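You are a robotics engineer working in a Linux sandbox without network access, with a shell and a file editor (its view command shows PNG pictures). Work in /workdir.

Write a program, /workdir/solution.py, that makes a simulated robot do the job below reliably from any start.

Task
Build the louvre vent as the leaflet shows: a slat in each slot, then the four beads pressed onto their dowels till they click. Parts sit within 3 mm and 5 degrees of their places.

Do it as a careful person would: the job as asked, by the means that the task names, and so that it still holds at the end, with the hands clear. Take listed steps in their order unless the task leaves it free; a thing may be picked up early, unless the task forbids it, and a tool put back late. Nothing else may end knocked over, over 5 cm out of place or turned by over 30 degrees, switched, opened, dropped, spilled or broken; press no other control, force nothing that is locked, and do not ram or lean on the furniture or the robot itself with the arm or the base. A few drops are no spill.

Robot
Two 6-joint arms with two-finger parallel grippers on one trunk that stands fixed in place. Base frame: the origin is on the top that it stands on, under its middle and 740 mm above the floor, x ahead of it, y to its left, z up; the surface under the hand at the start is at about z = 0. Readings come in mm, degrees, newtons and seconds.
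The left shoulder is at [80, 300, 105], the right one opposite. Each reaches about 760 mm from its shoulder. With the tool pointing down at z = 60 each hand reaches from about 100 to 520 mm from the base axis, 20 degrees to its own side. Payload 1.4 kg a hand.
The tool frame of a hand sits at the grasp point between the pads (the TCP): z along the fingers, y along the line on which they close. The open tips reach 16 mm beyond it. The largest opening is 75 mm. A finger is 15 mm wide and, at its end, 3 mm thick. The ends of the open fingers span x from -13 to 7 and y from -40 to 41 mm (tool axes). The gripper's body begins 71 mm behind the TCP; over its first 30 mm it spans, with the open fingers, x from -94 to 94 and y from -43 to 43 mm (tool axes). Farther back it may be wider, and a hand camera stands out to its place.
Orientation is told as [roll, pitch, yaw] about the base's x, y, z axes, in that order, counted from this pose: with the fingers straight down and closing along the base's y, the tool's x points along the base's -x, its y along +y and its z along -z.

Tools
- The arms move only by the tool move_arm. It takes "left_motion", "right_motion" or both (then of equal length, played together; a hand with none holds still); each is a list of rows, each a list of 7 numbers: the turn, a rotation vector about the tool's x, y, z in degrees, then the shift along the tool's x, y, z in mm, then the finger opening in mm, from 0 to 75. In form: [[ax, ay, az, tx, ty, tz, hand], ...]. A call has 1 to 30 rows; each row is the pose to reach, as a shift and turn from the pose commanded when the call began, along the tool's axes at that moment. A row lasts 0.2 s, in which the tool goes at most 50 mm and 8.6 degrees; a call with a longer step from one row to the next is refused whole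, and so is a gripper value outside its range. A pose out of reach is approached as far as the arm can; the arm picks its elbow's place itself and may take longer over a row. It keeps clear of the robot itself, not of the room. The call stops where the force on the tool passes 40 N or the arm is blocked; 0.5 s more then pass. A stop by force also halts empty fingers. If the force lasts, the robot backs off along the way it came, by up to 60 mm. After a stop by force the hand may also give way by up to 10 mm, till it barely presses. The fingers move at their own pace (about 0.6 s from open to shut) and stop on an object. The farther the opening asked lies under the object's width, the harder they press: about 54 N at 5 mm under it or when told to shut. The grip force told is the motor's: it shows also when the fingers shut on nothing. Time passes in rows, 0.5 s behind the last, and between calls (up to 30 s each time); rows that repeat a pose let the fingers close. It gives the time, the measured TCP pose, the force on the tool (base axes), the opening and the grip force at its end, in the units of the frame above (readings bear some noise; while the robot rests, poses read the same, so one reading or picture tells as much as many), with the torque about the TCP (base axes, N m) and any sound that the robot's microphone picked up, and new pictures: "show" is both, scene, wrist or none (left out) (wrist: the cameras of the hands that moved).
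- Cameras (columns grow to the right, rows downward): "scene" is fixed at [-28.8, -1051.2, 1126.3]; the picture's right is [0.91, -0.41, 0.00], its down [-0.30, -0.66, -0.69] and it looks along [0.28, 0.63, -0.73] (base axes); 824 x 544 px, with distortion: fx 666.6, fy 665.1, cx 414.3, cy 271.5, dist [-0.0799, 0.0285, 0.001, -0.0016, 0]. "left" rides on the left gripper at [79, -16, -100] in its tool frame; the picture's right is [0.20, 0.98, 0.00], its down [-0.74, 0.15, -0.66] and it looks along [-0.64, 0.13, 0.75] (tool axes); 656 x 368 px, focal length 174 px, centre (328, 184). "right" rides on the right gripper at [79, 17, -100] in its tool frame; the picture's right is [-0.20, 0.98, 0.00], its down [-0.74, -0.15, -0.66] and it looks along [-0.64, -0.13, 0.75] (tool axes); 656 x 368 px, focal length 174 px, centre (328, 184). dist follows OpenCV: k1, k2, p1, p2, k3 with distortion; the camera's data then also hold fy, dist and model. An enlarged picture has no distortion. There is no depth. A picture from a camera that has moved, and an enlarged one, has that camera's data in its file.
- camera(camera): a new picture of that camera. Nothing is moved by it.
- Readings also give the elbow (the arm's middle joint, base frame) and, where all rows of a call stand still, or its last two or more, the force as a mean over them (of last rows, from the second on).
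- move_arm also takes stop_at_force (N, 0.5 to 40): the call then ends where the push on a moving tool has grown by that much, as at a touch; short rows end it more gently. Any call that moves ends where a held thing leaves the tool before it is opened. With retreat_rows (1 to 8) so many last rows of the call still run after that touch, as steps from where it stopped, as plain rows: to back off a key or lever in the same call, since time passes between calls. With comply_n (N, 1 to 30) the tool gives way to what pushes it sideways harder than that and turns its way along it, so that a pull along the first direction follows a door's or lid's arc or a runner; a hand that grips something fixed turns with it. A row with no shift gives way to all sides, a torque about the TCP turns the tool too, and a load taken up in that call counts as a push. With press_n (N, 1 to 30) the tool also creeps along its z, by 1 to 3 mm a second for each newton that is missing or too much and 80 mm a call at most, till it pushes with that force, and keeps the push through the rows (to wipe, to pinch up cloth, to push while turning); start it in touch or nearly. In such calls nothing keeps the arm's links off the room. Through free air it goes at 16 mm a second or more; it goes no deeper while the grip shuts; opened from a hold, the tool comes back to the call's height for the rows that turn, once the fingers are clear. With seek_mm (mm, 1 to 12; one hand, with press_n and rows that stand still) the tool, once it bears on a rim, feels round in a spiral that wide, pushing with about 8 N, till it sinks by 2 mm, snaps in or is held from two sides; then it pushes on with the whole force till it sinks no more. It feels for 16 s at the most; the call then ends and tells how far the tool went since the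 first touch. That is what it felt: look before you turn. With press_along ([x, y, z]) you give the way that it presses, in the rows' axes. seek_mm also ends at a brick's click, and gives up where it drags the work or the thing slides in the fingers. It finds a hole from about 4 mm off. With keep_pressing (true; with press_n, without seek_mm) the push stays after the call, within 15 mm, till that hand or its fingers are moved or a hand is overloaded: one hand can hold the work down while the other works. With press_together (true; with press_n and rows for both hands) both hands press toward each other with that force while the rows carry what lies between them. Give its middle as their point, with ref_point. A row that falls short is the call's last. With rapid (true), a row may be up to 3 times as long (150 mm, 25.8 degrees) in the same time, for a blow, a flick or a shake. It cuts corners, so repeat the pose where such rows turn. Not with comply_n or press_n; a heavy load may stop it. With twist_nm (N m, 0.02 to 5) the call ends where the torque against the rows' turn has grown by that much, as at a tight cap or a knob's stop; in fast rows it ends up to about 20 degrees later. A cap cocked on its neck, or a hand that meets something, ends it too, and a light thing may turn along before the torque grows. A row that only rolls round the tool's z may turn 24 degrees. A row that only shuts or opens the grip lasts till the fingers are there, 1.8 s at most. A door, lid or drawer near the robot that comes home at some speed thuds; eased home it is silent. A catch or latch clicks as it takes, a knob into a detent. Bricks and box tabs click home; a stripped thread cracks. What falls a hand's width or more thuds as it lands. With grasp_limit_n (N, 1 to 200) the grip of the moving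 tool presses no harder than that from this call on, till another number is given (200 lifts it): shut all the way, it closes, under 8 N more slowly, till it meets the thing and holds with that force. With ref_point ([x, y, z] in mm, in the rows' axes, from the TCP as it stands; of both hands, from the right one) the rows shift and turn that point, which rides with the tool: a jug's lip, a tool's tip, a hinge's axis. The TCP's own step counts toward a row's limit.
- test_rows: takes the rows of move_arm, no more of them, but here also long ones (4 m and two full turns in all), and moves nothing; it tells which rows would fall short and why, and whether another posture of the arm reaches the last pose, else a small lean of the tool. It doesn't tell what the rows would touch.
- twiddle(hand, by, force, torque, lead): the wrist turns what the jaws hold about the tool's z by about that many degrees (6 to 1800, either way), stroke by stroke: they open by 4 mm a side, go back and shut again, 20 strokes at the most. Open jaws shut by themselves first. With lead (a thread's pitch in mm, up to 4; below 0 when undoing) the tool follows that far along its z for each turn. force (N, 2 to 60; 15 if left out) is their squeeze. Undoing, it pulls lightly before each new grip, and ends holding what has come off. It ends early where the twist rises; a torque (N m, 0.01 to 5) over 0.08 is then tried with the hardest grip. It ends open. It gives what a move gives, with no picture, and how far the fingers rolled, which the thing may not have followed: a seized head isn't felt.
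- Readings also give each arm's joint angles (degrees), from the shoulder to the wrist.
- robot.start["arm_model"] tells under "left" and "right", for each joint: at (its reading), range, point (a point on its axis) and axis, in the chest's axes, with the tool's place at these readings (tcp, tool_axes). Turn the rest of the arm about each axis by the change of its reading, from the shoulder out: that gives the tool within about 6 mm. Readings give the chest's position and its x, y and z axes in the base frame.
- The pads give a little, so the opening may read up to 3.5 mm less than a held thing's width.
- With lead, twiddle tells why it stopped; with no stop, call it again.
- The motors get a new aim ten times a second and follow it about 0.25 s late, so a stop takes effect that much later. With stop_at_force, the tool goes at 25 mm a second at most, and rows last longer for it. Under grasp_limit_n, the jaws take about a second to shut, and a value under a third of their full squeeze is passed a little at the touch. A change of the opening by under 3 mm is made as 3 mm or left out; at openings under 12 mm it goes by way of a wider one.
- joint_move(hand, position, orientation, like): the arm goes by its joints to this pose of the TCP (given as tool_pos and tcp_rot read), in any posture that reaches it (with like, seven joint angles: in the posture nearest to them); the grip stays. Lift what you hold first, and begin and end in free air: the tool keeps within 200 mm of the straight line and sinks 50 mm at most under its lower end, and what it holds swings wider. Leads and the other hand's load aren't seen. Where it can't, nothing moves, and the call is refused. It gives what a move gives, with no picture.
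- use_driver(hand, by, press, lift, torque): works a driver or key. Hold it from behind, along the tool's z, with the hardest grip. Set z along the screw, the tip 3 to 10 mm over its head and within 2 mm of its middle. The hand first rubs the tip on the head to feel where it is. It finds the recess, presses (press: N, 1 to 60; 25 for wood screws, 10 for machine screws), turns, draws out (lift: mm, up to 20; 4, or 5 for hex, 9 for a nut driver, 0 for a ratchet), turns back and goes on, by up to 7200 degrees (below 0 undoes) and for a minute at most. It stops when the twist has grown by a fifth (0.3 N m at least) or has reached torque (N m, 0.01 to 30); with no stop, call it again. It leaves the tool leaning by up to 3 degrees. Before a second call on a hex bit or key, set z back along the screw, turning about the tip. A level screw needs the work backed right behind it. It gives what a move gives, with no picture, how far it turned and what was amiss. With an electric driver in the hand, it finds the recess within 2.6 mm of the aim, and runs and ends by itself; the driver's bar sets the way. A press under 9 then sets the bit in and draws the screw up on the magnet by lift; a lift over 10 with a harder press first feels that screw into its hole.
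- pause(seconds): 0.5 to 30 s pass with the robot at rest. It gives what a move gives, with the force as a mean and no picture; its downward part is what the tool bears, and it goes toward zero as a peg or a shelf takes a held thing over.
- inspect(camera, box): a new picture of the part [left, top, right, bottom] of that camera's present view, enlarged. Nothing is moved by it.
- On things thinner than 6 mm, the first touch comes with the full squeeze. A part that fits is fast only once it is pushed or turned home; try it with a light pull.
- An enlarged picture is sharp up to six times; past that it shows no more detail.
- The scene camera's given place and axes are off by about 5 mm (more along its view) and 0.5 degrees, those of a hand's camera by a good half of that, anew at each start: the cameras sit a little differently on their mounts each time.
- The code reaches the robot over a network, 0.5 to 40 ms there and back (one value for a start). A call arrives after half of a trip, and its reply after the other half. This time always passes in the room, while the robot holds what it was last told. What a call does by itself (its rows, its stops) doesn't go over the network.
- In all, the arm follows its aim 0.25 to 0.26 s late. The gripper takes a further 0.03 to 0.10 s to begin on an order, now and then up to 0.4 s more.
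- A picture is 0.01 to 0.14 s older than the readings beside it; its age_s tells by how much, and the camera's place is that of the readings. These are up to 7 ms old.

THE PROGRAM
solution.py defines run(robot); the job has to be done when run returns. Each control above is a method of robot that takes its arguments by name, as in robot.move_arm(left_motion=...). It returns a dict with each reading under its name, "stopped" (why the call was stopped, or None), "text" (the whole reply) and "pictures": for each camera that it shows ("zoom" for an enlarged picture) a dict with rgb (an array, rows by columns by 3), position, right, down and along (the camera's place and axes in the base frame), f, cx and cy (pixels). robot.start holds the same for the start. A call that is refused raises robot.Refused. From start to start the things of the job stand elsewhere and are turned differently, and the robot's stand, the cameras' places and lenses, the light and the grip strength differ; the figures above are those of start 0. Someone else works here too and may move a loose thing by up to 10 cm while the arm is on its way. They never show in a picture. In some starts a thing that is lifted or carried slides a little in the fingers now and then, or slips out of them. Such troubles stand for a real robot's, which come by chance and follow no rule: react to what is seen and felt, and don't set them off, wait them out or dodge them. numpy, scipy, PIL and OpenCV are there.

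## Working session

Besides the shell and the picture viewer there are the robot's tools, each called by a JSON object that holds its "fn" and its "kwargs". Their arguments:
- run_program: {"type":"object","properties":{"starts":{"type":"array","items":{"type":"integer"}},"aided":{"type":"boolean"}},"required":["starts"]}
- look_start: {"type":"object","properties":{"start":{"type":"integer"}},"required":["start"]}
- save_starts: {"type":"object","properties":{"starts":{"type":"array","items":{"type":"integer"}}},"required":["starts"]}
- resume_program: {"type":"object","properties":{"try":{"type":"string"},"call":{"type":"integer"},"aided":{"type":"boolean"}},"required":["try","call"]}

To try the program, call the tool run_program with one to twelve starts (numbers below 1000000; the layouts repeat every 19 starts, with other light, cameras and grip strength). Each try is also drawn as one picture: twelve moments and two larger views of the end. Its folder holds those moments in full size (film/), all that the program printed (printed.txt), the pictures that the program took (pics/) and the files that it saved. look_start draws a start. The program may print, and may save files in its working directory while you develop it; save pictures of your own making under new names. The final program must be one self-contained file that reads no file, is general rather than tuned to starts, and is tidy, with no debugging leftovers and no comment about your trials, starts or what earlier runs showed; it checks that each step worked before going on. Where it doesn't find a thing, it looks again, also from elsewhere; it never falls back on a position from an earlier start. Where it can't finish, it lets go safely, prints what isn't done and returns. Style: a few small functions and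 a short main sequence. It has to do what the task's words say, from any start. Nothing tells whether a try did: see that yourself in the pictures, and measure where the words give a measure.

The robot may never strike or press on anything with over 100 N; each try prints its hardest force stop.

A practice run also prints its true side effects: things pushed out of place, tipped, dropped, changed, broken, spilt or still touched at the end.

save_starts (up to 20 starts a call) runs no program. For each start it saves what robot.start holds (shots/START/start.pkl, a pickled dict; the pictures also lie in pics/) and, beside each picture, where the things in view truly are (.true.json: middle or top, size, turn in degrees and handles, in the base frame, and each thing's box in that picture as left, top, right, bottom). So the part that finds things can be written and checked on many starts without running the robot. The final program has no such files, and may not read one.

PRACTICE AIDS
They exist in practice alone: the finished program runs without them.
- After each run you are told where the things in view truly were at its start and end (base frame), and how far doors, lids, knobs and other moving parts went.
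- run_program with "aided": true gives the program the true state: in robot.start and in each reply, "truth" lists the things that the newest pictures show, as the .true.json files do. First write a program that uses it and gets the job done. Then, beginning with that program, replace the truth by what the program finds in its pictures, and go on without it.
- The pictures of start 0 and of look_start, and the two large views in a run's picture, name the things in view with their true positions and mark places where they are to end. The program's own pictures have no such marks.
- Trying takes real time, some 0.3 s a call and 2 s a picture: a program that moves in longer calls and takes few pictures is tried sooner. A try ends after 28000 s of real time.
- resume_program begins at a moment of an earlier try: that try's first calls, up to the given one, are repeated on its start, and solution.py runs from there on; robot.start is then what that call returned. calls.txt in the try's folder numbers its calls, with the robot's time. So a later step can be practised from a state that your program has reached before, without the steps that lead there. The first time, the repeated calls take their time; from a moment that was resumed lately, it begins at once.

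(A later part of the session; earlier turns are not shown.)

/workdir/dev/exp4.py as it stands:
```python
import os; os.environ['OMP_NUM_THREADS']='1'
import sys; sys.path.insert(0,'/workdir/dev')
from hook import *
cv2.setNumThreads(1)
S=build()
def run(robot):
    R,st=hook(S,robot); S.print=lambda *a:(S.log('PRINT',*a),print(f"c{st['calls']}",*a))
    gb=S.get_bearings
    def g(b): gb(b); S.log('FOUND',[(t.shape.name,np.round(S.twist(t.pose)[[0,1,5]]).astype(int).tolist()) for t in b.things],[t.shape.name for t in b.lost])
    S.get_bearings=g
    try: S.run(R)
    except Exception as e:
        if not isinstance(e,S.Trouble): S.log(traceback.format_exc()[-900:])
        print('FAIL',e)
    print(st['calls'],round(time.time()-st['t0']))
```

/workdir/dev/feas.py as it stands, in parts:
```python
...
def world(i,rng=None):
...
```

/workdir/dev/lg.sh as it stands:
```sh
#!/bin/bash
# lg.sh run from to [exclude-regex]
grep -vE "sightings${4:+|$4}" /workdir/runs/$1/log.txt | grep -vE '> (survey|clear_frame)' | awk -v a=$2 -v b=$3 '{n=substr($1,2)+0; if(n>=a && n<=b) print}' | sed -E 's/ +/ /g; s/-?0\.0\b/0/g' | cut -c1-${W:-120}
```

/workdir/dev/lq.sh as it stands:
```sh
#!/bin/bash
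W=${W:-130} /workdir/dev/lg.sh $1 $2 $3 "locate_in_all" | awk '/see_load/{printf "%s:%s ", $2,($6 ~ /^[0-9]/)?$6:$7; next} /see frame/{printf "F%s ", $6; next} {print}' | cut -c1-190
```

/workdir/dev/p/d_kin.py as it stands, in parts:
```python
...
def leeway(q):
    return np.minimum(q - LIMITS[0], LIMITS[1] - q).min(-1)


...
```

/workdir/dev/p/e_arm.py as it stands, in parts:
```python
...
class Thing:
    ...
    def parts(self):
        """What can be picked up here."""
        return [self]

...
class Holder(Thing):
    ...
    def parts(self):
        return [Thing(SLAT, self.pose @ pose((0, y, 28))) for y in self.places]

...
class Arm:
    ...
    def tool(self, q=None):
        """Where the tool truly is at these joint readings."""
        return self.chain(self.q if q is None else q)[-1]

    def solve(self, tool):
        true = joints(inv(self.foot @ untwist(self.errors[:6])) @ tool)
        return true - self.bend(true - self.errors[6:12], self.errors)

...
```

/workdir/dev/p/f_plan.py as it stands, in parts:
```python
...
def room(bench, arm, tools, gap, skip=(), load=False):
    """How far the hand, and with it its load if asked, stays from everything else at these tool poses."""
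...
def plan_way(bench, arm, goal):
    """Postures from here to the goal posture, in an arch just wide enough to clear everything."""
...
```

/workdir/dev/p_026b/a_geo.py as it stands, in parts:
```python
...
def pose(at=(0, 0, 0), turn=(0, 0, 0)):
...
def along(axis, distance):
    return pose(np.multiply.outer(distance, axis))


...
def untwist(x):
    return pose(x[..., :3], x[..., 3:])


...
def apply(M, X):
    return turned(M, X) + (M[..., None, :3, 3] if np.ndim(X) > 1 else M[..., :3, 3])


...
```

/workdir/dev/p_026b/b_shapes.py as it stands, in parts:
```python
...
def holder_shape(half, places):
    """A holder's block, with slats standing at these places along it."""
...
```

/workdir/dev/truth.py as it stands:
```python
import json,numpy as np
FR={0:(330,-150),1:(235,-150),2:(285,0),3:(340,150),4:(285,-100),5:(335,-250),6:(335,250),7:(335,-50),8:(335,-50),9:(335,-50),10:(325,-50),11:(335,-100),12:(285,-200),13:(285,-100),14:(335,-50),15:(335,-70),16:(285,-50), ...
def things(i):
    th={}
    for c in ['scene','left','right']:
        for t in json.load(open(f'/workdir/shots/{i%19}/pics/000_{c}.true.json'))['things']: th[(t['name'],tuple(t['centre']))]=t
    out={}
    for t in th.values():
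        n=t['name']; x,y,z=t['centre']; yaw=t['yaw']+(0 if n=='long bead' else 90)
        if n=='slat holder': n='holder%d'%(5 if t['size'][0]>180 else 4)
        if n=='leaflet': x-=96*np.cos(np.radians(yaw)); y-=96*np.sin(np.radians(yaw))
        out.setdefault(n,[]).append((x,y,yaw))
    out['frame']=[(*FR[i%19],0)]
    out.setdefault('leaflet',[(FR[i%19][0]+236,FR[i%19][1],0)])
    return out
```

View /workdir/v/b.png

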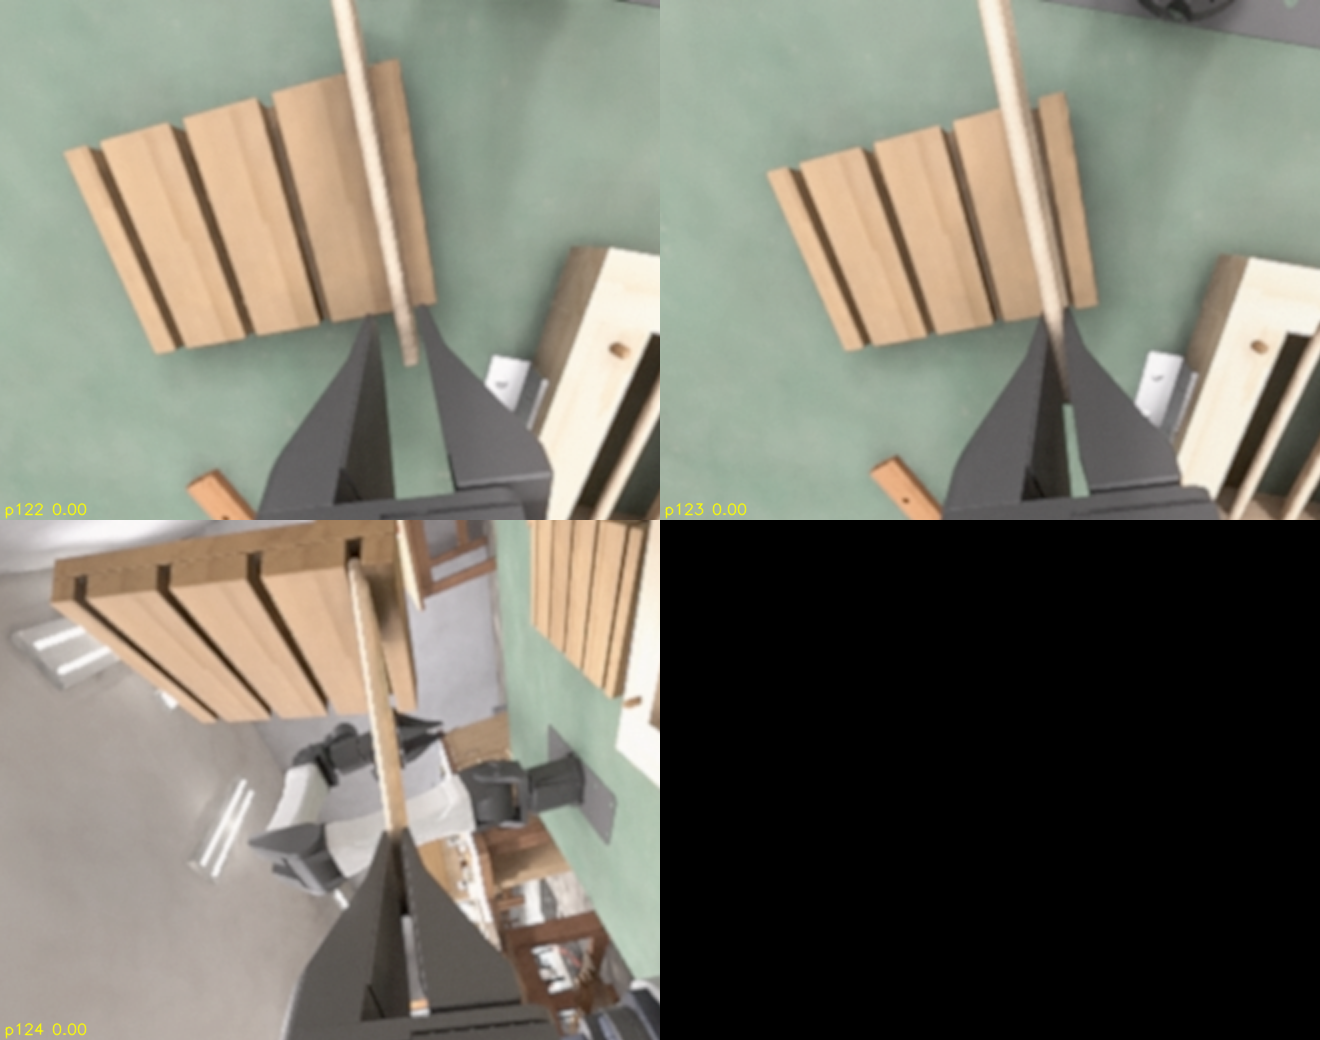

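```bash
cd /workdir/dev; grep FOUND ../runs/030_start73/log.txt | cut -c1-400; cat > /tmp/e.py <<'EOF'
from feas import *
for seed in range(4):
  b=world(73,np.random.default_rng(seed) if seed else None); arm=b.arms[1]
  h5,h4=b.loose[:2]; h5.places=(); h5.shape=holder_shape(h5.half,()); 
  part=max(h4.parts(),key=lambda p:p.pose[1,3]); h4.places=(); h4.shape=holder_shape(h4.half,())
  G=untwist(np.array([36,0,34,0,160,0.]))
  for al in SLAT.alike[[0,3]]:
    P=part.pose@al; q=arm.solve(along(EZ,50)@P@inv(G))
    if leeway(q)>0 and (P@inv(G))[0,0]<0: break
  arm.q=arm.aim=q; arm.opening=5;arm.gap=0; arm.load=part; arm.grip=G@untwist(np.array([-1.1,.3,4.5,.4,6.2,0])); b.loose.append(part)
  goal=arm.solve(untwist(np.array([300,50,210,-21,116,-116.]))@inv(arm.grip))
  way=plan_way(b,arm,goal); print(q.round(),goal.round())
  T=arm.tool(way); print(room(b,arm,T,5,load=True).round()); print(np.array([apply(M@arm.grip,SLAT.edges['at'])[:,2].min() for M in T]).round())
  print((way-np.linspace(q,goal,len(way)))[len(way)//2].round(), arm.grip[:3,3], (along(EZ,50)@P@untwist(np.array([-1.1,.3,4.5,.4,6.2,0]))@pose((72,0,0)))[:3,3])
EOF
PYTHONPATH=.:$PYTHONPATH python3 /tmp/e.py
```

```text
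c47  FOUND [('leaflet', [523, -65, 0]), ('frame', [285, -33, 0]), ('holder', [259, 309, -5]), ('holder', [206, -388, 20]), ('long bead', [437, 49, -88]), ('long bead', [484, -20, -91]), ('short bead', [384, 470, 22]), ('short bead', [452, -372, 39])] []
[  2.   4. 113.  82.   6. -17.] [ 39. -13. 155. -52. -58. -89.]
[ 15.  18.  24.  29.  35.  33.  30.  29.  30.  36.  46.  45.  46.  60.  81. 105. 103. 120. 132. 149. 151. 144. 142. 146. 141. 130. 115. 100.  97.  99. 101. 103. 103.
 103. 101. 101. 101.  96.]
[ 60.  63.  67.  63.  58.  54.  52.  50.  52.  56.  64.  75.  90. 109. 131. 154. 179. 203. 227. 249. 267. 283. 295. 303. 308. 310. 309. 305. 299. 291. 281. 268. 255.
 243. 232. 221. 213. 207.]
[  1. -25. -14.  -4.  -2.  -2.] [38.57  0.3  30.15] [ 251.57 -314.39   74.72]
[  4.   4. 114.  81.   6. -16.] [ 40. -13. 156. -53. -58. -89.]
[ 15.  18.  24.  28.  35.  33.  30.  29.  30.  35.  46.  44.  46.  59.  81. 105. 103. 120. 132. 148. 151. 144. 142. 146. 141. 130. 115. 100.  97.  99. 101. 103. 103.
 103. 101. 101. 101.  96.]
[ 60.  63.  67.  63.  58.  54.  52.  50.  52.  56.  64.  75.  90. 109. 130. 154. 178. 203. 227. 249. 267. 282. 294. 303. 308. 310. 308. 305. 298. 291. 281. 268. 255.
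 243. 231. 221. 213. 207.]
[  1. -25. -14.  -4.  -2.  -2.] [38.57  0.3  30.15] [ 251.57 -314.39   74.72]
[  3.   5. 113.  82.   5. -16.] [ 39. -13. 155. -52. -59. -88.]
[ 15.  19.  24.  29.  35.  33.  30.  29.  30.  37.  46.  44.  47.  62.  84. 108. 104. 119. 135. 152. 152. 146. 142. 148. 141. 131. 116. 101.  97. 100. 102. 103. 103.
 103. 101. 101. 101.  96.]
[ 60.  63.  67.  63.  58.  55.  52.  51.  52.  57.  65.  77.  92. 111. 133. 157. 182. 206. 230. 252. 270. 286. 298. 306. 311. 312. 311. 307. 300. 292. 282. 269. 256.
 243. 232. 221. 213. 207.]
[  1. -25. -14.  -4.  -2.  -2.] [38.57  0.3  30.15] [ 251.57 -314.39   74.72]
[  3.   5. 115.  82.   5. -16.] [ 39. -12. 157. -51. -59. -89.]
[ 15.  19.  24.  29.  35.  32.  29.  28.  30.  38.  45.  44.  47.  61.  83. 107. 103. 117. 135. 151. 151. 145. 142. 147. 141. 130. 115. 100.  97. 100. 101. 103. 103.
 103. 101. 101. 101.  96.]
[ 60.  63.  66.  62.  58.  54.  51.  50.  52.  56.  64.  76.  91. 110. 132. 156. 181. 206. 230. 252. 270. 285. 297. 305. 310. 311. 310. 306. 300. 291. 281. 268. 255.
 243. 232. 221. 213. 207.]
[  1. -25. -14.  -4.  -2.  -2.] [38.57  0.3  30.15] [ 251.57 -314.39   74.72]
```

```bash
cd /workdir; cat > solution.py <<'EOF'
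import numpy as np, cv2
def run(robot):
    s=robot.start
    print({k:s[k] for k in ('time_s','right_tool_pos','right_tcp_rot','right_opening','right_grasp_force','right_joint angles') if k in s})
    print(s['text'][:300])
    for c,box in (('right',[0,0,656,368]),('scene',[300,150,650,400])):
        cv2.imwrite(f'{c}.png',robot.inspect(camera=c,box=box)['pictures']['zoom']['rgb'][...,::-1])
EOF
```

```text
(no output)
```

{"fn": "resume_program", "kwargs": {"try": "030_start73", "call": 523}}

```text
start 73: the program ran to its end; ended at 1082 s after 2 calls; force stops 0; side effects: lv comb4 tipped; lv slat5 is still touched; picture: runs/031_start73/film.png
truly, at the start (base frame, mm): louvre slat middle [267.0, 374.0, 28.0], turned -95.0 degrees; louvre slat middle [264.0, 333.0, 28.0], turned -95.0 degrees; louvre slat middle [260.0, 291.0, 28.0], turned -95.0 degrees; louvre slat middle [256.0, 249.0, 28.0], turned -95.0 degrees; louvre slat middle [252.0, 207.0, 28.0], turned -95.0 degrees; louvre slat middle [186.0, -339.0, 28.0], turned -70.0 degrees; louvre slat middle [200.0, -379.0, 28.0], turned -70.0 degrees; louvre slat middle [214.0, -418.0, 28.0], turned -70.0 degrees; louvre slat middle [229.0, -458.0, 28.0], turned -70.0 degrees; long bead middle [435.0, 33.0, 6.0], turned -89.0 degrees; short bead middle [384.0, 455.0, 6.0], turned -68.0 degrees; long bead middle [487.0, -39.0, 6.0], turned -91.0 degrees; short bead middle [449.0, -390.0, 6.0], turned -51.0 degrees; slat holder middle [260.0, 291.0, 11.0], turned -95.0 degrees; slat holder middle [207.0, -398.0, 11.0], turned -70.0 degrees; leaflet middle [616.0, -80.0, 133.0], turned -90.0 degrees
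truly, at the end (base frame, mm): louvre slat middle [285.0, 54.0, 20.0], turned 90.0 degrees; louvre slat middle [285.0, 20.0, 20.0], turned 90.0 degrees; louvre slat middle [285.0, -14.0, 20.0], turned -90.0 degrees; louvre slat middle [285.0, -48.0, 20.0], turned 90.0 degrees; louvre slat middle [285.0, -82.0, 20.0], turned 90.0 degrees; louvre slat middle [414.0, -118.0, 266.0], turned -28.0 degrees; louvre slat middle [285.0, -184.0, 20.0], turned -90.0 degrees; louvre slat middle [285.0, -150.0, 20.0], turned -90.0 degrees; louvre slat middle [285.0, -116.0, 20.0], turned -90.0 degrees; long bead middle [435.0, 33.0, 6.0], turned -89.0 degrees; short bead middle [384.0, 455.0, 6.0], turned -68.0 degrees; long bead middle [487.0, -39.0, 6.0], turned -91.0 degrees; short bead middle [449.0, -390.0, 6.0], turned -51.0 degrees; slat holder middle [521.0, -105.0, 259.0], turned -23.0 degrees; slat holder middle [260.0, 291.0, 11.0], turned -95.0 degrees; leaflet middle [616.0, -80.0, 133.0], turned -90.0 degrees
{'time_s': 1082.4, 'right_tool_pos': [369.2, -142.1, 302.6], 'right_tcp_rot': [-70.9, -45.9, 123.7], 'right_opening': 4.9, 'right_grasp_force': 58.1, 'right_joint angles': [19.3, -32.5, 0.0, 121.8, 15.6, 62.4, -49.5]}
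time_s: 1082.4
left_tool_pos: [80.0, 511.5, 152.1]
left_tcp_rot: [-0.4, -5.3, 84.7]
left_wrist_force: [0.4, 1.0, -0.7]
left_ft_torque: [0.0, -0.03, -0.02]
left_opening: 18.0
left_grasp_force: 0.0
left_joint angles: [-84.9, -7.9, 0.0, 105.1, 77.5, 89.6, -0.2]
left_elbow: [59.0, 284.1, 367.0]
right_to
```

```bash
cd /workdir; grep see_load runs/030_start73/log.txt | awk '$6>0.8 && (($7>2||$7<-2)||($9>2||$9<-2)||($11>2||$11<-2))' | head -20; cat > solution.py <<'EOF'
import numpy as np, cv2
def run(robot):
    s=robot.start
    print({k:s[k] for k in ('time_s','right_tool_pos','right_tcp_rot','right_opening','right_grasp_force','right_joint angles') if k in s})
    for k in range(2):
        r=robot.inspect(camera='scene',box=[230,200,430,340]); cv2.imwrite(f's{k}.png',r['pictures']['zoom']['rgb'][...,::-1])
        print([(t['name'],t['centre'],t.get('size')) for t in r['truth'] if 'slat' in t['name'] and t['centre'][1]<-280])
        robot.pause(seconds=5)
EOF
```

```text
c131    L353 p41 see_load slat 0.81 0.4 0.2 0.1 0.6 4.9 -0.1
c131    L354 p41 see_load slat 0.87 -0.5 0.2 4.5 0.6 0.4 0.0
c228    L378 p61 see_load slat 0.89 -2.2 0.0 0.0 -0.1 0.2 -0.2
c334   L403 p82 see_load slat 0.83 0.8 0.3 0.1 0.5 -13.1 -0.0
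c352    L416 p86 see_load slat 0.83 -0.5 -0.1 -1.8 0.1 -7.1 0.1
c424    L437 p102 see_load slat 0.85 1.0 0.0 -7.3 0.2 -0.7 -0.1
c427    L440 p103 see_load slat 0.81 -0.3 0.1 5.3 0.4 1.5 0.1
c522    L472 p123 see_load slat 0.89 -1.1 0.3 4.5 0.4 6.2 -0.1
```

{"fn": "resume_program", "kwargs": {"try": "030_start73", "call": 522, "aided": true}}

```text
start 73: the program ran to its end; ended at 1085 s after 4 calls; force stops 0; side effects: lv slat5 is still touched; picture: runs/032_start73/film.png
truly, at the start (base frame, mm): louvre slat middle [267.0, 374.0, 28.0], turned -95.0 degrees; louvre slat middle [264.0, 333.0, 28.0], turned -95.0 degrees; louvre slat middle [260.0, 291.0, 28.0], turned -95.0 degrees; louvre slat middle [256.0, 249.0, 28.0], turned -95.0 degrees; louvre slat middle [252.0, 207.0, 28.0], turned -95.0 degrees; louvre slat middle [186.0, -339.0, 28.0], turned -70.0 degrees; louvre slat middle [200.0, -379.0, 28.0], turned -70.0 degrees; louvre slat middle [214.0, -418.0, 28.0], turned -70.0 degrees; louvre slat middle [229.0, -458.0, 28.0], turned -70.0 degrees; long bead middle [435.0, 33.0, 6.0], turned -89.0 degrees; short bead middle [384.0, 455.0, 6.0], turned -68.0 degrees; long bead middle [487.0, -39.0, 6.0], turned -91.0 degrees; short bead middle [449.0, -390.0, 6.0], turned -51.0 degrees; slat holder middle [260.0, 291.0, 11.0], turned -95.0 degrees; slat holder middle [207.0, -398.0, 11.0], turned -70.0 degrees; leaflet middle [616.0, -80.0, 133.0], turned -90.0 degrees
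truly, at the end (base frame, mm): louvre slat middle [285.0, 54.0, 20.0], turned 90.0 degrees; louvre slat middle [285.0, 20.0, 20.0], turned 90.0 degrees; louvre slat middle [285.0, -14.0, 20.0], turned -90.0 degrees; louvre slat middle [285.0, -48.0, 20.0], turned 90.0 degrees; louvre slat middle [285.0, -82.0, 20.0], turned 90.0 degrees; louvre slat middle [192.0, -340.0, 56.0], turned -69.0 degrees; louvre slat middle [285.0, -184.0, 20.0], turned -90.0 degrees; louvre slat middle [285.0, -150.0, 20.0], turned -90.0 degrees; louvre slat middle [285.0, -116.0, 20.0], turned -90.0 degrees; long bead middle [435.0, 33.0, 6.0], turned -89.0 degrees; short bead middle [384.0, 455.0, 6.0], turned -68.0 degrees; long bead middle [487.0, -39.0, 6.0], turned -91.0 degrees; short bead middle [449.0, -390.0, 6.0], turned -51.0 degrees; slat holder middle [208.0, -401.0, 11.0], turned -69.0 degrees; slat holder middle [260.0, 291.0, 11.0], turned -95.0 degrees
{'time_s': 1073.7, 'right_tool_pos': [226.1, -327.2, 95.6], 'right_tcp_rot': [-1.4, 19.0, 17.7], 'right_opening': 4.9, 'right_grasp_force': 57.9, 'right_joint angles': [1.3, 2.9, 0.0, 114.6, 80.4, 96.6, -15.5]}
[('louvre slat', [185.0, -343.0, 77.0], [6.0, 145.0, 36.0]), ('slat holder', [208.0, -401.0, 11.0], [158.0, 100.0, 22.0])]
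[('louvre slat', [191.0, -340.0, 56.0], [6.0, 145.0, 36.0]), ('slat holder', [208.0, -401.0, 11.0], [158.0, 100.0, 22.0])]
```

```bash
cd /workdir/dev; echo "exec(open('/workdir/dev/exp4.py').read())" > ../solution.py; sed -n '1,89p' ../runs/030_start77/log.txt | cut -c1-150 | grep -v "see frame\|hand 0\|bead 0"
```

```text
c6  > overview t19
c7  > overview 250 -600 t23
c9  > overview 250 600 t35
c12  > overview 300 -120 t51
c16  L24 p8 sightings leaflet 0.89 15.9 7.2 -12.2 -0.1 -0.0 -0.5 @ [ 443. -285.]
c16  L30 p8 sightings leaflet 0.89 184.9 -131.3 -12.8 -0.1 0.0 -2.6 @ [ 275. -147.]
c16  L38 p6 sightings frame 0.76 -0.5 1.8 -0.3 -0.3 0.2 -0.6 @ [ 215. -195.]
c16  > calibrate right frame@[214, -193, 0] t70
c22  > calibrate left frame@[214, -193, 0] t91
c31  > overview t129
c34  > overview [117.0,-527.7] t150
c37  L67 p16 sightings holder 0.72 1.2 0.0 2.5 -0.2 0.2 -0.1 @ [ 137. -480.]
c37  L68 p16 sightings holder 0.80 2.5 0.1 2.3 -0.3 0.1 -0.1 @ [ 142. -522.]
c37  L76 p16 sightings holder 0.71 -0.9 -11.6 2.8 -0.1 0.2 -0.1 @ [ 137. -468.]
c37  > overview 250 -600 t186
c40  L95 p18 sightings holder 0.91 -1.5 0.3 3.2 -0.1 0.2 0.2 @ [ 140. -476.]
c40  L109 p19 sightings holder 0.71 -0.5 0.9 -0.2 -0.0 0.0 -0.1 @ [ 119. -528.]
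c40  > overview 250 600 t225
c44  > overview 300 -120 t269
c49  L150 p22 sightings holder 0.92 -1.2 2.5 1.3 -0.1 -0.0 -1.9 @ [228. 195.]
c49  L154 p22 sightings holder 0.78 -3.5 5.0 1.9 -0.1 -0.0 -4.4 @ [224. 150.]
c49  L156 p22 sightings holder 0.78 0.8 1.9 1.5 -0.2 0.0 -2.0 @ [232. 237.]
c49  > overview 300 120 t316
c55  L178 p24 sightings holder 0.88 -2.0 0.4 -1.2 0.3 -0.0 0.3 @ [224. 188.]
c55  L187 p24 sightings holder 0.88 -2.0 0.4 -1.2 0.3 -0.0 0.3 @ [224. 188.]
c55  > overview 480 -400 t362
c60  > overview 480 400 t409
c64  > overview 300 -380 t436
c68  L265 p31 sightings holder 0.71 -0.5 1.0 -0.2 -0.0 0.0 -0.1 @ [ 119. -528.]
c68  > overview 300 380 t463
c72  > overview 480 -120 t499
c77  L320 p35 sightings holder 0.71 -0.5 1.0 -0.2 -0.0 0.0 -0.1 @ [ 119. -528.]
c77  > overview 480 120 t540
c82  L356 p15 sightings holder 0.71 -2.1 3.8 2.0 -0.1 0.0 0.3 @ [203. 120.]
c82  L411 p19 sightings holder 0.71 -2.1 3.8 2.0 -0.1 0.0 0.2 @ [203. 120.]
c82  L431 p20 sightings holder 0.83 -0.3 -4.6 0.9 -0.0 0.2 1.0 @ [230. 225.]
c82  L439 p21 sightings holder 0.70 2.3 1.0 2.4 -0.0 0.0 0.2 @ [197. 123.]
c82  L453 p22 sightings holder 0.90 -0.8 2.6 1.5 -0.1 -0.0 -1.9 @ [225. 174.]
c82  L457 p22 sightings holder 0.86 -1.7 2.1 1.4 -0.1 -0.0 -1.9 @ [232. 216.]
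c82  L467 p23 sightings holder 0.71 2.3 1.0 2.4 -0.0 0.0 0.2 @ [197. 123.]
c82  L481 p24 sightings holder 0.83 -2.6 -0.2 -0.1 0.1 -0.0 0.3 @ [227. 209.]
c82  L483 p24 sightings holder 0.79 -1.6 0.5 -1.5 0.2 -0.0 0.3 @ [222. 167.]
c82  L495 p25 sightings holder 0.72 -0.6 2.9 2.2 -0.1 0.0 0.3 @ [200. 120.]
c82  L522 p27 sightings holder 0.71 2.3 0.9 2.3 -0.0 0.0 0.2 @ [197. 123.]
c82  L547 p29 sightings holder 0.71 -2.1 3.7 2.0 -0.1 0.0 0.2 @ [203. 120.]
c82  L575 p31 sightings holder 0.71 2.2 1.0 2.4 -0.0 0.0 0.2 @ [197. 123.]
c82  L590 p32 sightings holder 0.88 -2.6 -1.0 -3.0 0.8 0.2 -2.1 @ [232. 213.]
c82  L603 p33 sightings holder 0.72 -2.2 3.8 2.0 -0.1 0.0 0.2 @ [203. 120.]
c82  L631 p35 sightings holder 0.71 2.3 1.0 2.4 -0.0 0.0 0.2 @ [197. 123.]
c82  L659 p37 sightings holder 0.73 -2.1 3.6 1.9 -0.1 -0.0 0.2 @ [203. 120.]
c82  > overview [201.4,123.9] t720
c85  L673 p38 sightings holder 0.88 3.1 0.4 0.9 0.2 -0.0 0.3 @ [218. 212.]
c85  L674 p38 sightings holder 0.87 1.4 0.5 -0.7 -0.0 -0.1 0.3 @ [216. 170.]
c85  L681 p38 sightings holder 0.88 -5.5 8.6 -0.8 -0.0 -0.1 0.3 @ [222. 161.]
c85  L682 p38 sightings holder 0.88 -6.0 -15.6 -0.1 0.4 -0.1 0.4 @ [230. 227.]
c85  FOUND [('leaflet', [460, -278, -3]), ('frame', [214, -193, -1]), ('holder', [109, -575, 10]), ('holder', [212, 174, -7]), ('long bead', [400, -24
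```

```bash
cd /workdir/dev; for d in ../runs/026* ../runs/030*; do echo $(basename $d) $(awk '/FOUND/{exit} /sightings holder/{printf "%s:%s@%s,%s ", $3,$6,$(NF-1),$NF}' $d/log.txt | tr -d '[]' | sed 's/\.\([ ,]\)/\1/g' | cut -c1-230) "| ov" $(awk '/FOUND/{exit} /> overview/{n++} END{print n}' $d/log.txt); done
```

```text
026_start56 p16:0.79@289,-462 p16:0.79@298,-460 p18:0.75@300,-466 p18:0.75@303,-464 p18:0.76@299,-484 p19:0.70@299,-420 p20:0.74@247,235 p22:0.86@270,-458 p22:0.73@271,-416 p24:0.91@249,223 p24:0.71@251,181 p24:0.92@252,229 p25:0.74@266,237 p | ov 17
026_start57 p12:0.91@365,231 p12:0.90@368,225 p13:0.97@199,-441 p13:0.75@186,-479 p13:0.97@202,-435 p13:0.75@186,-476 | ov 3
026_start58 p13:0.95@145,-475 p17:0.95@215,189 p17:0.71@224,228 p17:0.71@209,147 p17:0.95@221,189 p17:0.71@212,129 p13:0.95@151,-493 p13:0.95@153,-502 p27:0.97@138,-494 p27:0.75@142,-536 p27:0.82@130,-451 p29:0.96@138,-499 p29:0.96@144,-499 | ov 15
026_start59 p12:0.93@242,339 p12:0.72@254,-384 p12:0.93@245,336 p12:0.88@266,-366 p12:0.88@269,-372 | ov 2
026_start60 p16:0.77@191,480 p17:0.98@192,471 p17:0.74@213,508 p17:0.76@175,432 p17:0.98@195,472 p17:0.76@175,432 p19:0.95@251,-203 p19:0.94@254,-206 p19:0.94@254,-224 | ov 9
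026_start62 p13:0.83@311,138 p13:0.83@317,141 p14:0.94@313,141 p14:0.94@319,141 p16:0.95@207,-548 p16:0.96@207,-536 | ov 13
026_start63 p16:0.88@281,576 p16:0.72@290,534 p16:0.76@263,615 p16:0.88@281,576 p21:0.96@196,-110 p21:0.96@202,-110 | ov 18
026_start64 p12:0.73@215,-381 p13:0.79@242,-341 p13:0.71@228,-380 p13:0.71@233,-374 p14:0.70@281,312 p14:0.78@215,-381 p14:0.75@233,-342 p15:0.77@228,-379 p15:0.86@246,-340 p16:0.71@281,312 p16:0.73@215,-381 p16:0.71@233,-342 p17:0.74@304,350 | ov 8
026_start65 p21:0.94@245,291 p21:0.71@260,330 p21:0.79@239,249 p21:0.75@227,288 p21:0.94@248,282 p22:0.94@303,-407 p22:0.72@307,-365 p22:0.94@303,-419 p22:0.94@309,-401 | ov 14
026_start66 p12:0.94@287,327 p12:0.70@284,285 p12:0.79@290,315 p12:0.94@275,339 p13:0.95@233,-418 p13:0.73@245,-379 p13:0.96@237,-430 | ov 11
026_start67 p12:0.93@287,324 p12:0.74@245,-414 p12:0.75@251,-372 p12:0.71@269,363 p12:0.73@302,285 p12:0.74@245,-408 p12:0.74@254,-375 p12:0.93@287,330 p12:0.96@248,-393 p12:0.96@251,-390 | ov 2
026_start70 p15:0.72@271,295 p15:0.95@266,253 p15:0.82@265,211 p15:0.95@272,254 p17:0.96@251,251 p17:0.72@241,212 p17:0.96@254,251 p13:0.76@189,-478 p13:0.85@189,-481 p19:0.94@196,-472 p19:0.94@199,-475 | ov 7
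030_start61 p12:0.78@215,-501 p12:0.74@230,-462 p13:0.75@212,-483 p13:0.75@218,-483 p14:0.71@215,-501 p15:0.74@213,-449 p15:0.77@203,-490 p15:0.74@214,-452 p15:0.76@209,-486 p16:0.70@218,-501 p17:0.93@216,274 p18:0.78@215,-501 p18:0.74@230,-4 | ov 14
030_start68 p12:0.72@176,-417 p13:0.73@193,-374 p13:0.74@185,-416 p13:0.74@189,-410 p13:0.73@195,-377 p15:0.71@195,-416 p15:0.77@202,-374 p17:0.96@227,212 p18:0.94@236,225 p18:0.73@242,183 p18:0.73@176,-417 p18:0.70@224,264 p18:0.93@233,234 p | ov 6
030_start69 p12:0.70@263,120 p13:0.96@260,120 p13:0.72@266,78 p13:0.96@260,132 p15:0.93@254,-533 p15:0.93@262,-537 | ov 5
030_start71 p12:0.94@329,345 p12:0.75@314,384 p12:0.94@335,345 p15:0.93@209,-351 p15:0.93@209,-351 | ov 13
030_start72 p13:0.78@361,-477 p13:0.73@345,-439 p13:0.78@364,-477 p13:0.72@351,-445 p19:0.79@367,-472 p19:0.96@185,233 p21:0.97@205,249 p21:0.75@212,290 p21:0.84@198,207 p21:0.72@183,168 p21:0.80@209,269 p21:0.96@202,240 p21:0.84@192,195 p12: | ov 14
030_start73 p13:0.71@198,-384 p13:0.78@211,-423 p13:0.78@214,-420 p13:0.72@206,-393 p15:0.79@209,-386 p17:0.95@255,292 p17:0.72@232,254 p19:0.84@208,-400 p19:0.77@192,-360 p21:0.96@266,289 p21:0.76@261,247 p21:0.75@271,330 p21:0.96@269,282 p2 | ov 7
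030_start74 p15:0.90@248,288 p15:0.70@239,330 p15:0.80@254,246 p16:0.94@286,-435 p16:0.95@283,-444 | ov 16
030_start75 p12:0.94@254,234 p12:0.71@251,276 p12:0.80@257,192 p12:0.94@257,225 p12:0.95@257,243 p12:0.72@254,279 p13:0.97@293,-439 p13:0.97@299,-443 | ov 13
030_start76 p12:0.84@365,240 p12:0.72@368,198 p13:0.93@362,227 p13:0.71@362,185 p13:0.93@371,227 p13:0.71@368,167 p12:0.73@200,-429 p12:0.73@194,-432 p14:0.72@200,-429 p14:0.73@194,-432 p15:0.94@188,-433 p15:0.94@191,-433 | ov 14
030_start77 p16:0.72@137,-480 p16:0.80@142,-522 p16:0.71@137,-468 p18:0.91@140,-476 p19:0.71@119,-528 p22:0.92@228,195 p22:0.78@224,150 p22:0.78@232,237 p24:0.88@224,188 p24:0.88@224,188 p31:0.71@119,-528 p35:0.71@119,-528 p15:0.71@203,120 p1 | ov 17
030_start79 p13:0.95@189,471 p13:0.72@210,507 p13:0.78@168,434 p13:0.94@195,474 p15:0.84@248,-206 p15:0.84@251,-206 p18:0.75@242,-210 p18:0.75@245,-207 p21:0.90@241,-205 p21:0.91@247,-205 p26:0.81@242,-210 p26:0.81@245,-204 p29:0.91@255,-215 | ov 14
030_start84 p23:0.97@255,296 p23:0.72@263,339 p23:0.97@258,297 p25:0.88@299,-408 p25:0.85@308,-409 p27:0.95@299,-405 p27:0.95@299,-405 p27:0.95@295,-422 | ov 24
```

```bash
cd /workdir/dev; ./lq.sh 030_start75 530 1180 | grep -v "overview\|misfit" | cut -c1-170 | head -70; grep FOUND ../runs/030_start75/log.txt | cut -c1-300
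```

```text
c533 STOP stopped in row 18 (right hand): the force on the tool changed by as much as was asked; the commanded pose now 
c533 TXT heard: snap
F0.86 c536 L743 p137 see long bead 0.78 -0.1 -0.3 -1.8 0.2 0.1 0
c536 > fill seat long bead@[210, -98, 46] t2149
c536 > take seat long bead@[210, -98, 46] t2149
c536 = plan_pick right long bead@[583, -395, 6] long bead@[583, -395, 6] [-81, 0, 43, 0, -160, 0]
c538 L744 p138 see long bead 0.67 1.2 -0.8 0.3 0 0 0.3
c538 !! TROUBLE take the long bead is not where it was
c538 PRINT Trying again: the long bead is not where it was
c538 > hunt long bead@[583, -395, 6] [583, -395, 6, 0, 0, 7] [210, -98, 46, 0, 0, 90] t2155
c587 > hunt long bead@[583, -395, 6] [584, -401, 6, 0, 0, 5] t2408
F0.00 F0.70 F0.00 c595 > hunt long bead@[583, -395, 6] [434, -415, 6, 0, 0, 8] t2471
F0.81 F0.73 F0.00 c603 > hunt long bead@[583, -395, 6] [402, -75, 6, 0, 0, 90] t2539
F0.83 F0.86 F0.86 c610 > take seat long bead@[210, -98, 46] t2608
c610 !! TROUBLE plan_pick no long bead can be reached
c610 > drag long bead@[482, -99, 12] t2608
c610 = plan_drag 17.20 right [481, -101, 50, -86, 148, 7] [-66.0,2.1,0]
F0.82 c618 PRINT Trying again: the long bead can't be gripped where it is
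c618 > hunt long bead@[432, -97, 12] [432, -97, 12, 16, 19, 86] [210, -98, 46, 0, 0, 90] t2663
F0.86 F0.88 F0.82 c625 > take seat long bead@[210, -98, 46] t2709
c625 = plan_pick right long bead@[479, -99, 16] long bead@[479, -99, 16] [-56, 0, -17, 174, 0, 47]
c627 L1237 p178 see long bead 0.55 0 -7.4 -0.2 -0.1 0.2 2.7
c627 !! TROUBLE plan_pick no long bead can be reached
c627 > drag long bead@[484, -99, 14] t2728
c627 = plan_drag 14.27 right [481, -99, 51, 0, 170, 0] [-66.0,0.3,0]
F0.56 c634 PRINT Trying again: the long bead can't be gripped where it is
c634 > hunt long bead@[434, -99, 14] [434, -99, 14, 12, 17, 88] [210, -98, 46, 0, 0, 90] t2757
c688 > hunt long bead@[434, -99, 14] [585, -396, 6, 0, 0, 7] t3064
F0.74 F0.70 F0.80 c699 > hunt long bead@[434, -99, 14] [434, -415, 6, 0, 0, 8] t3141
F0.82 F0.00 F0.69 c706 > hunt long bead@[434, -99, 14] [487, 35, 6, 0, 0, 90] t3215
F0.77 F0.85 F0.67 c715 > take seat long bead@[210, -98, 46] t3298
c715 = plan_pick left long bead@[479, -99, 18] long bead@[479, -99, 18] [-50, 0, 58, -169, 0, 62]
c718 L1668 p215 see long bead 0.49 2.2 -2.8 -0.8 -0.3 0.1 1.1
c718 = plan_pick left long bead@[480, -99, 18] long bead@[480, -99, 18] [-65, 0, 71, -169, 0, 62]
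c721 L1669 p216 see long bead 0.36 0.1 -0.4 -0.2 -0.3 -0.1 -0.2
c721 !! TROUBLE take the long bead is not where it was
c721 PRINT Trying again: the long bead is not where it was
c721 > hunt long bead@[480, -99, 18] [480, -99, 18, 6, 12, 88] [210, -98, 46, 0, 0, 90] t3333
c778 > hunt long bead@[480, -99, 18] [583, -393, 6, 0, 0, 8] t3649
F0.73 F0.00 F0.00 c787 > hunt long bead@[480, -99, 18] [434, -415, 6, 0, 0, 8] t3701
F0.78 F0.00 F0.72 c794 > hunt long bead@[480, -99, 18] [399, -36, 6, 0, 0, 90] t3755
F0.81 F0.87 F0.80 c801 > hunt long bead@[480, -99, 18] [440, -779, 6, 0, 0, 1] t3815
F0.69 F0.00 F0.74 c808 PRINT Trying again: no long bead is to be found
c808 > hunt long bead@[480, -99, 18] [480, -99, 18, 6, 12, 88] [210, -98, 46, 0, 0, 90] t3876
c860 > hunt long bead@[480, -99, 18] [582, -395, 6, 0, 0, 8] t4204
F0.63 F0.00 F0.78 c868 > hunt long bead@[480, -99, 18] [434, -415, 6, 0, 0, 8] t4260
F0.70 F0.00 F0.81 c875 > hunt long bead@[480, -99, 18] [724, -585, 6, 0, 0, 89] t4318
F0.00 F0.00 F0.00 c883 > hunt long bead@[480, -99, 18] [722, 356, 6, 0, 0, 88] t4379
F0.53 F0.00 F0.00 c892 PRINT Trying again: no long bead is to be found
c892 > hunt long bead@[480, -99, 18] [480, -99, 18, 6, 12, 88] [210, -98, 46, 0, 0, 90] t4445
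c947 > hunt long bead@[480, -99, 18] [584, -398, 6, 0, 0, 7] t4722
F0.52 F0.00 F0.72 c955 > hunt long bead@[480, -99, 18] [432, -415, 6, 0, 0, 8] t4768
F0.00 F0.61 F0.79 c961 > hunt long bead@[480, -99, 18] [719, 330, 6, 0, 0, 88] t4820
F0.69 F0.00 F0.00 c971 > hunt long bead@[480, -99, 18] [484, 30, 6, 0, 0, 91] t4884
F0.82 F0.74 F0.80 c978 > take seat long bead@[210, -98, 46] t4936
c978 !! TROUBLE plan_pick no long bead can be reached
c978 > drag long bead@[483, -100, 13] t4936
c978 = plan_drag 15.14 right [482, -102, 50, -105, 136, 9] [-66.0,1.2,0]
F0.65 c987 PRINT Trying again: the long bead can't be gripped where it is
c987 > hunt long bead@[433, -99, 13] [433, -99, 13, 14, 15, 88] [210, -98, 46, 0, 0, 90] t4979
c1040 > hunt long bead@[433, -99, 13] [434, -415, 6, 0, 0, 8] t5198
F0.00 F0.78 F0.00 c1048 > hunt long bead@[433, -99, 13] [582, -396, 6, 0, 0, 8] t5251
F0.00 F0.71 F0.68 c1055 > hunt long bead@[433, -99, 13] [484, 12, 6, 0, 0, 91] t5306
F0.87 F0.79 F0.74 c1065 > take seat long bead@[210, -98, 46] t5373
c1065 !! TROUBLE plan_pick no long bead can be reached
c1065 > drag long bead@[484, -99, 12] t5373
c1065 = plan_drag 25.50 right [481, -100, 51, -22, 169, 2] [-75.6,-74.3,0]
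F0.00 c1075 PRINT Trying again: the long bead can't be gripped where it is
c1075 > hunt long bead@[419, -162, 12] [419, -162, 12, 22, 23, 87] [210, -98, 46, 0, 0, 90] t5428
c1126 > hunt long bead@[419, -162, 12] [434, -415, 6, 0, 0, 8] t5662
c67  FOUND [('leaflet', [526, -130, -2]), ('frame', [287, -98, 0]), ('holder', [256, 238, 5]), ('holder', [291, -447, 4]), ('long bead', [438, -141, 88]), ('long bead', [583, -395, 7]), ('short bead', [465, 174, 31]), ('short bead', [489, -173, -90])] []
```

```bash
cd /workdir/dev; awk '/FOUND/{exit} /sightings.*bead/' ../runs/030_start75/log.txt | cut -c1-120 | head -40; python3 show.py 030_start75 744 1237 1668 p12 p176 p177
```

```text
c41  L115 p19 sightings long bead 0.75 -0.3 2.4 -1.8 -0.0 0.0 0.2 @ [ 433. -145.]
c47  L143 p23 sightings long bead 0.88 -0.5 0.1 -0.3 -0.0 0.0 -0.2 @ [497. -94.]
c47  L148 p23 sightings long bead 0.82 -3.0 -1.3 -1.7 0.0 0.2 0.0 @ [ 441. -407.]
c52  L157 p25 sightings long bead 0.73 -0.0 -1.3 -0.2 0.0 -0.1 0.1 @ [ 420. -156.]
c57  L172 p27 sightings long bead 0.89 -1.8 0.3 0.0 -0.0 -0.0 0.1 @ [497. -94.]
c67  L303 p23 sightings long bead 0.88 -0.5 0.1 -0.3 0.0 0.0 -0.2 @ [497. -94.]
c67  L308 p23 sightings long bead 0.82 -3.0 -1.3 -1.7 0.0 0.2 0.0 @ [ 441. -407.]
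c67  L331 p27 sightings long bead 0.89 -1.9 0.3 0.0 -0.0 -0.0 0.1 @ [497. -94.]
c67  L387 p12 sightings short bead 0.77 -2.2 1.2 -1.3 -0.0 0.0 0.6 @ [467. 174.]
c67  L401 p14 sightings short bead 0.81 -2.2 1.2 -1.3 -0.0 0.0 0.6 @ [467. 174.]
c67  L413 p16 sightings short bead 0.80 -2.2 1.2 -1.3 -0.0 0.0 0.6 @ [467. 174.]
c67  L427 p18 sightings short bead 0.76 -2.1 1.1 -1.3 -0.0 0.0 0.5 @ [467. 174.]
c67  L453 p22 sightings short bead 0.85 -2.0 1.4 -1.2 -0.0 0.0 0.6 @ [467. 174.]
c67  L526 p23 sightings short bead 0.70 0.4 -0.0 -0.5 0.0 0.0 -0.2 @ [ 494. -169.]
```

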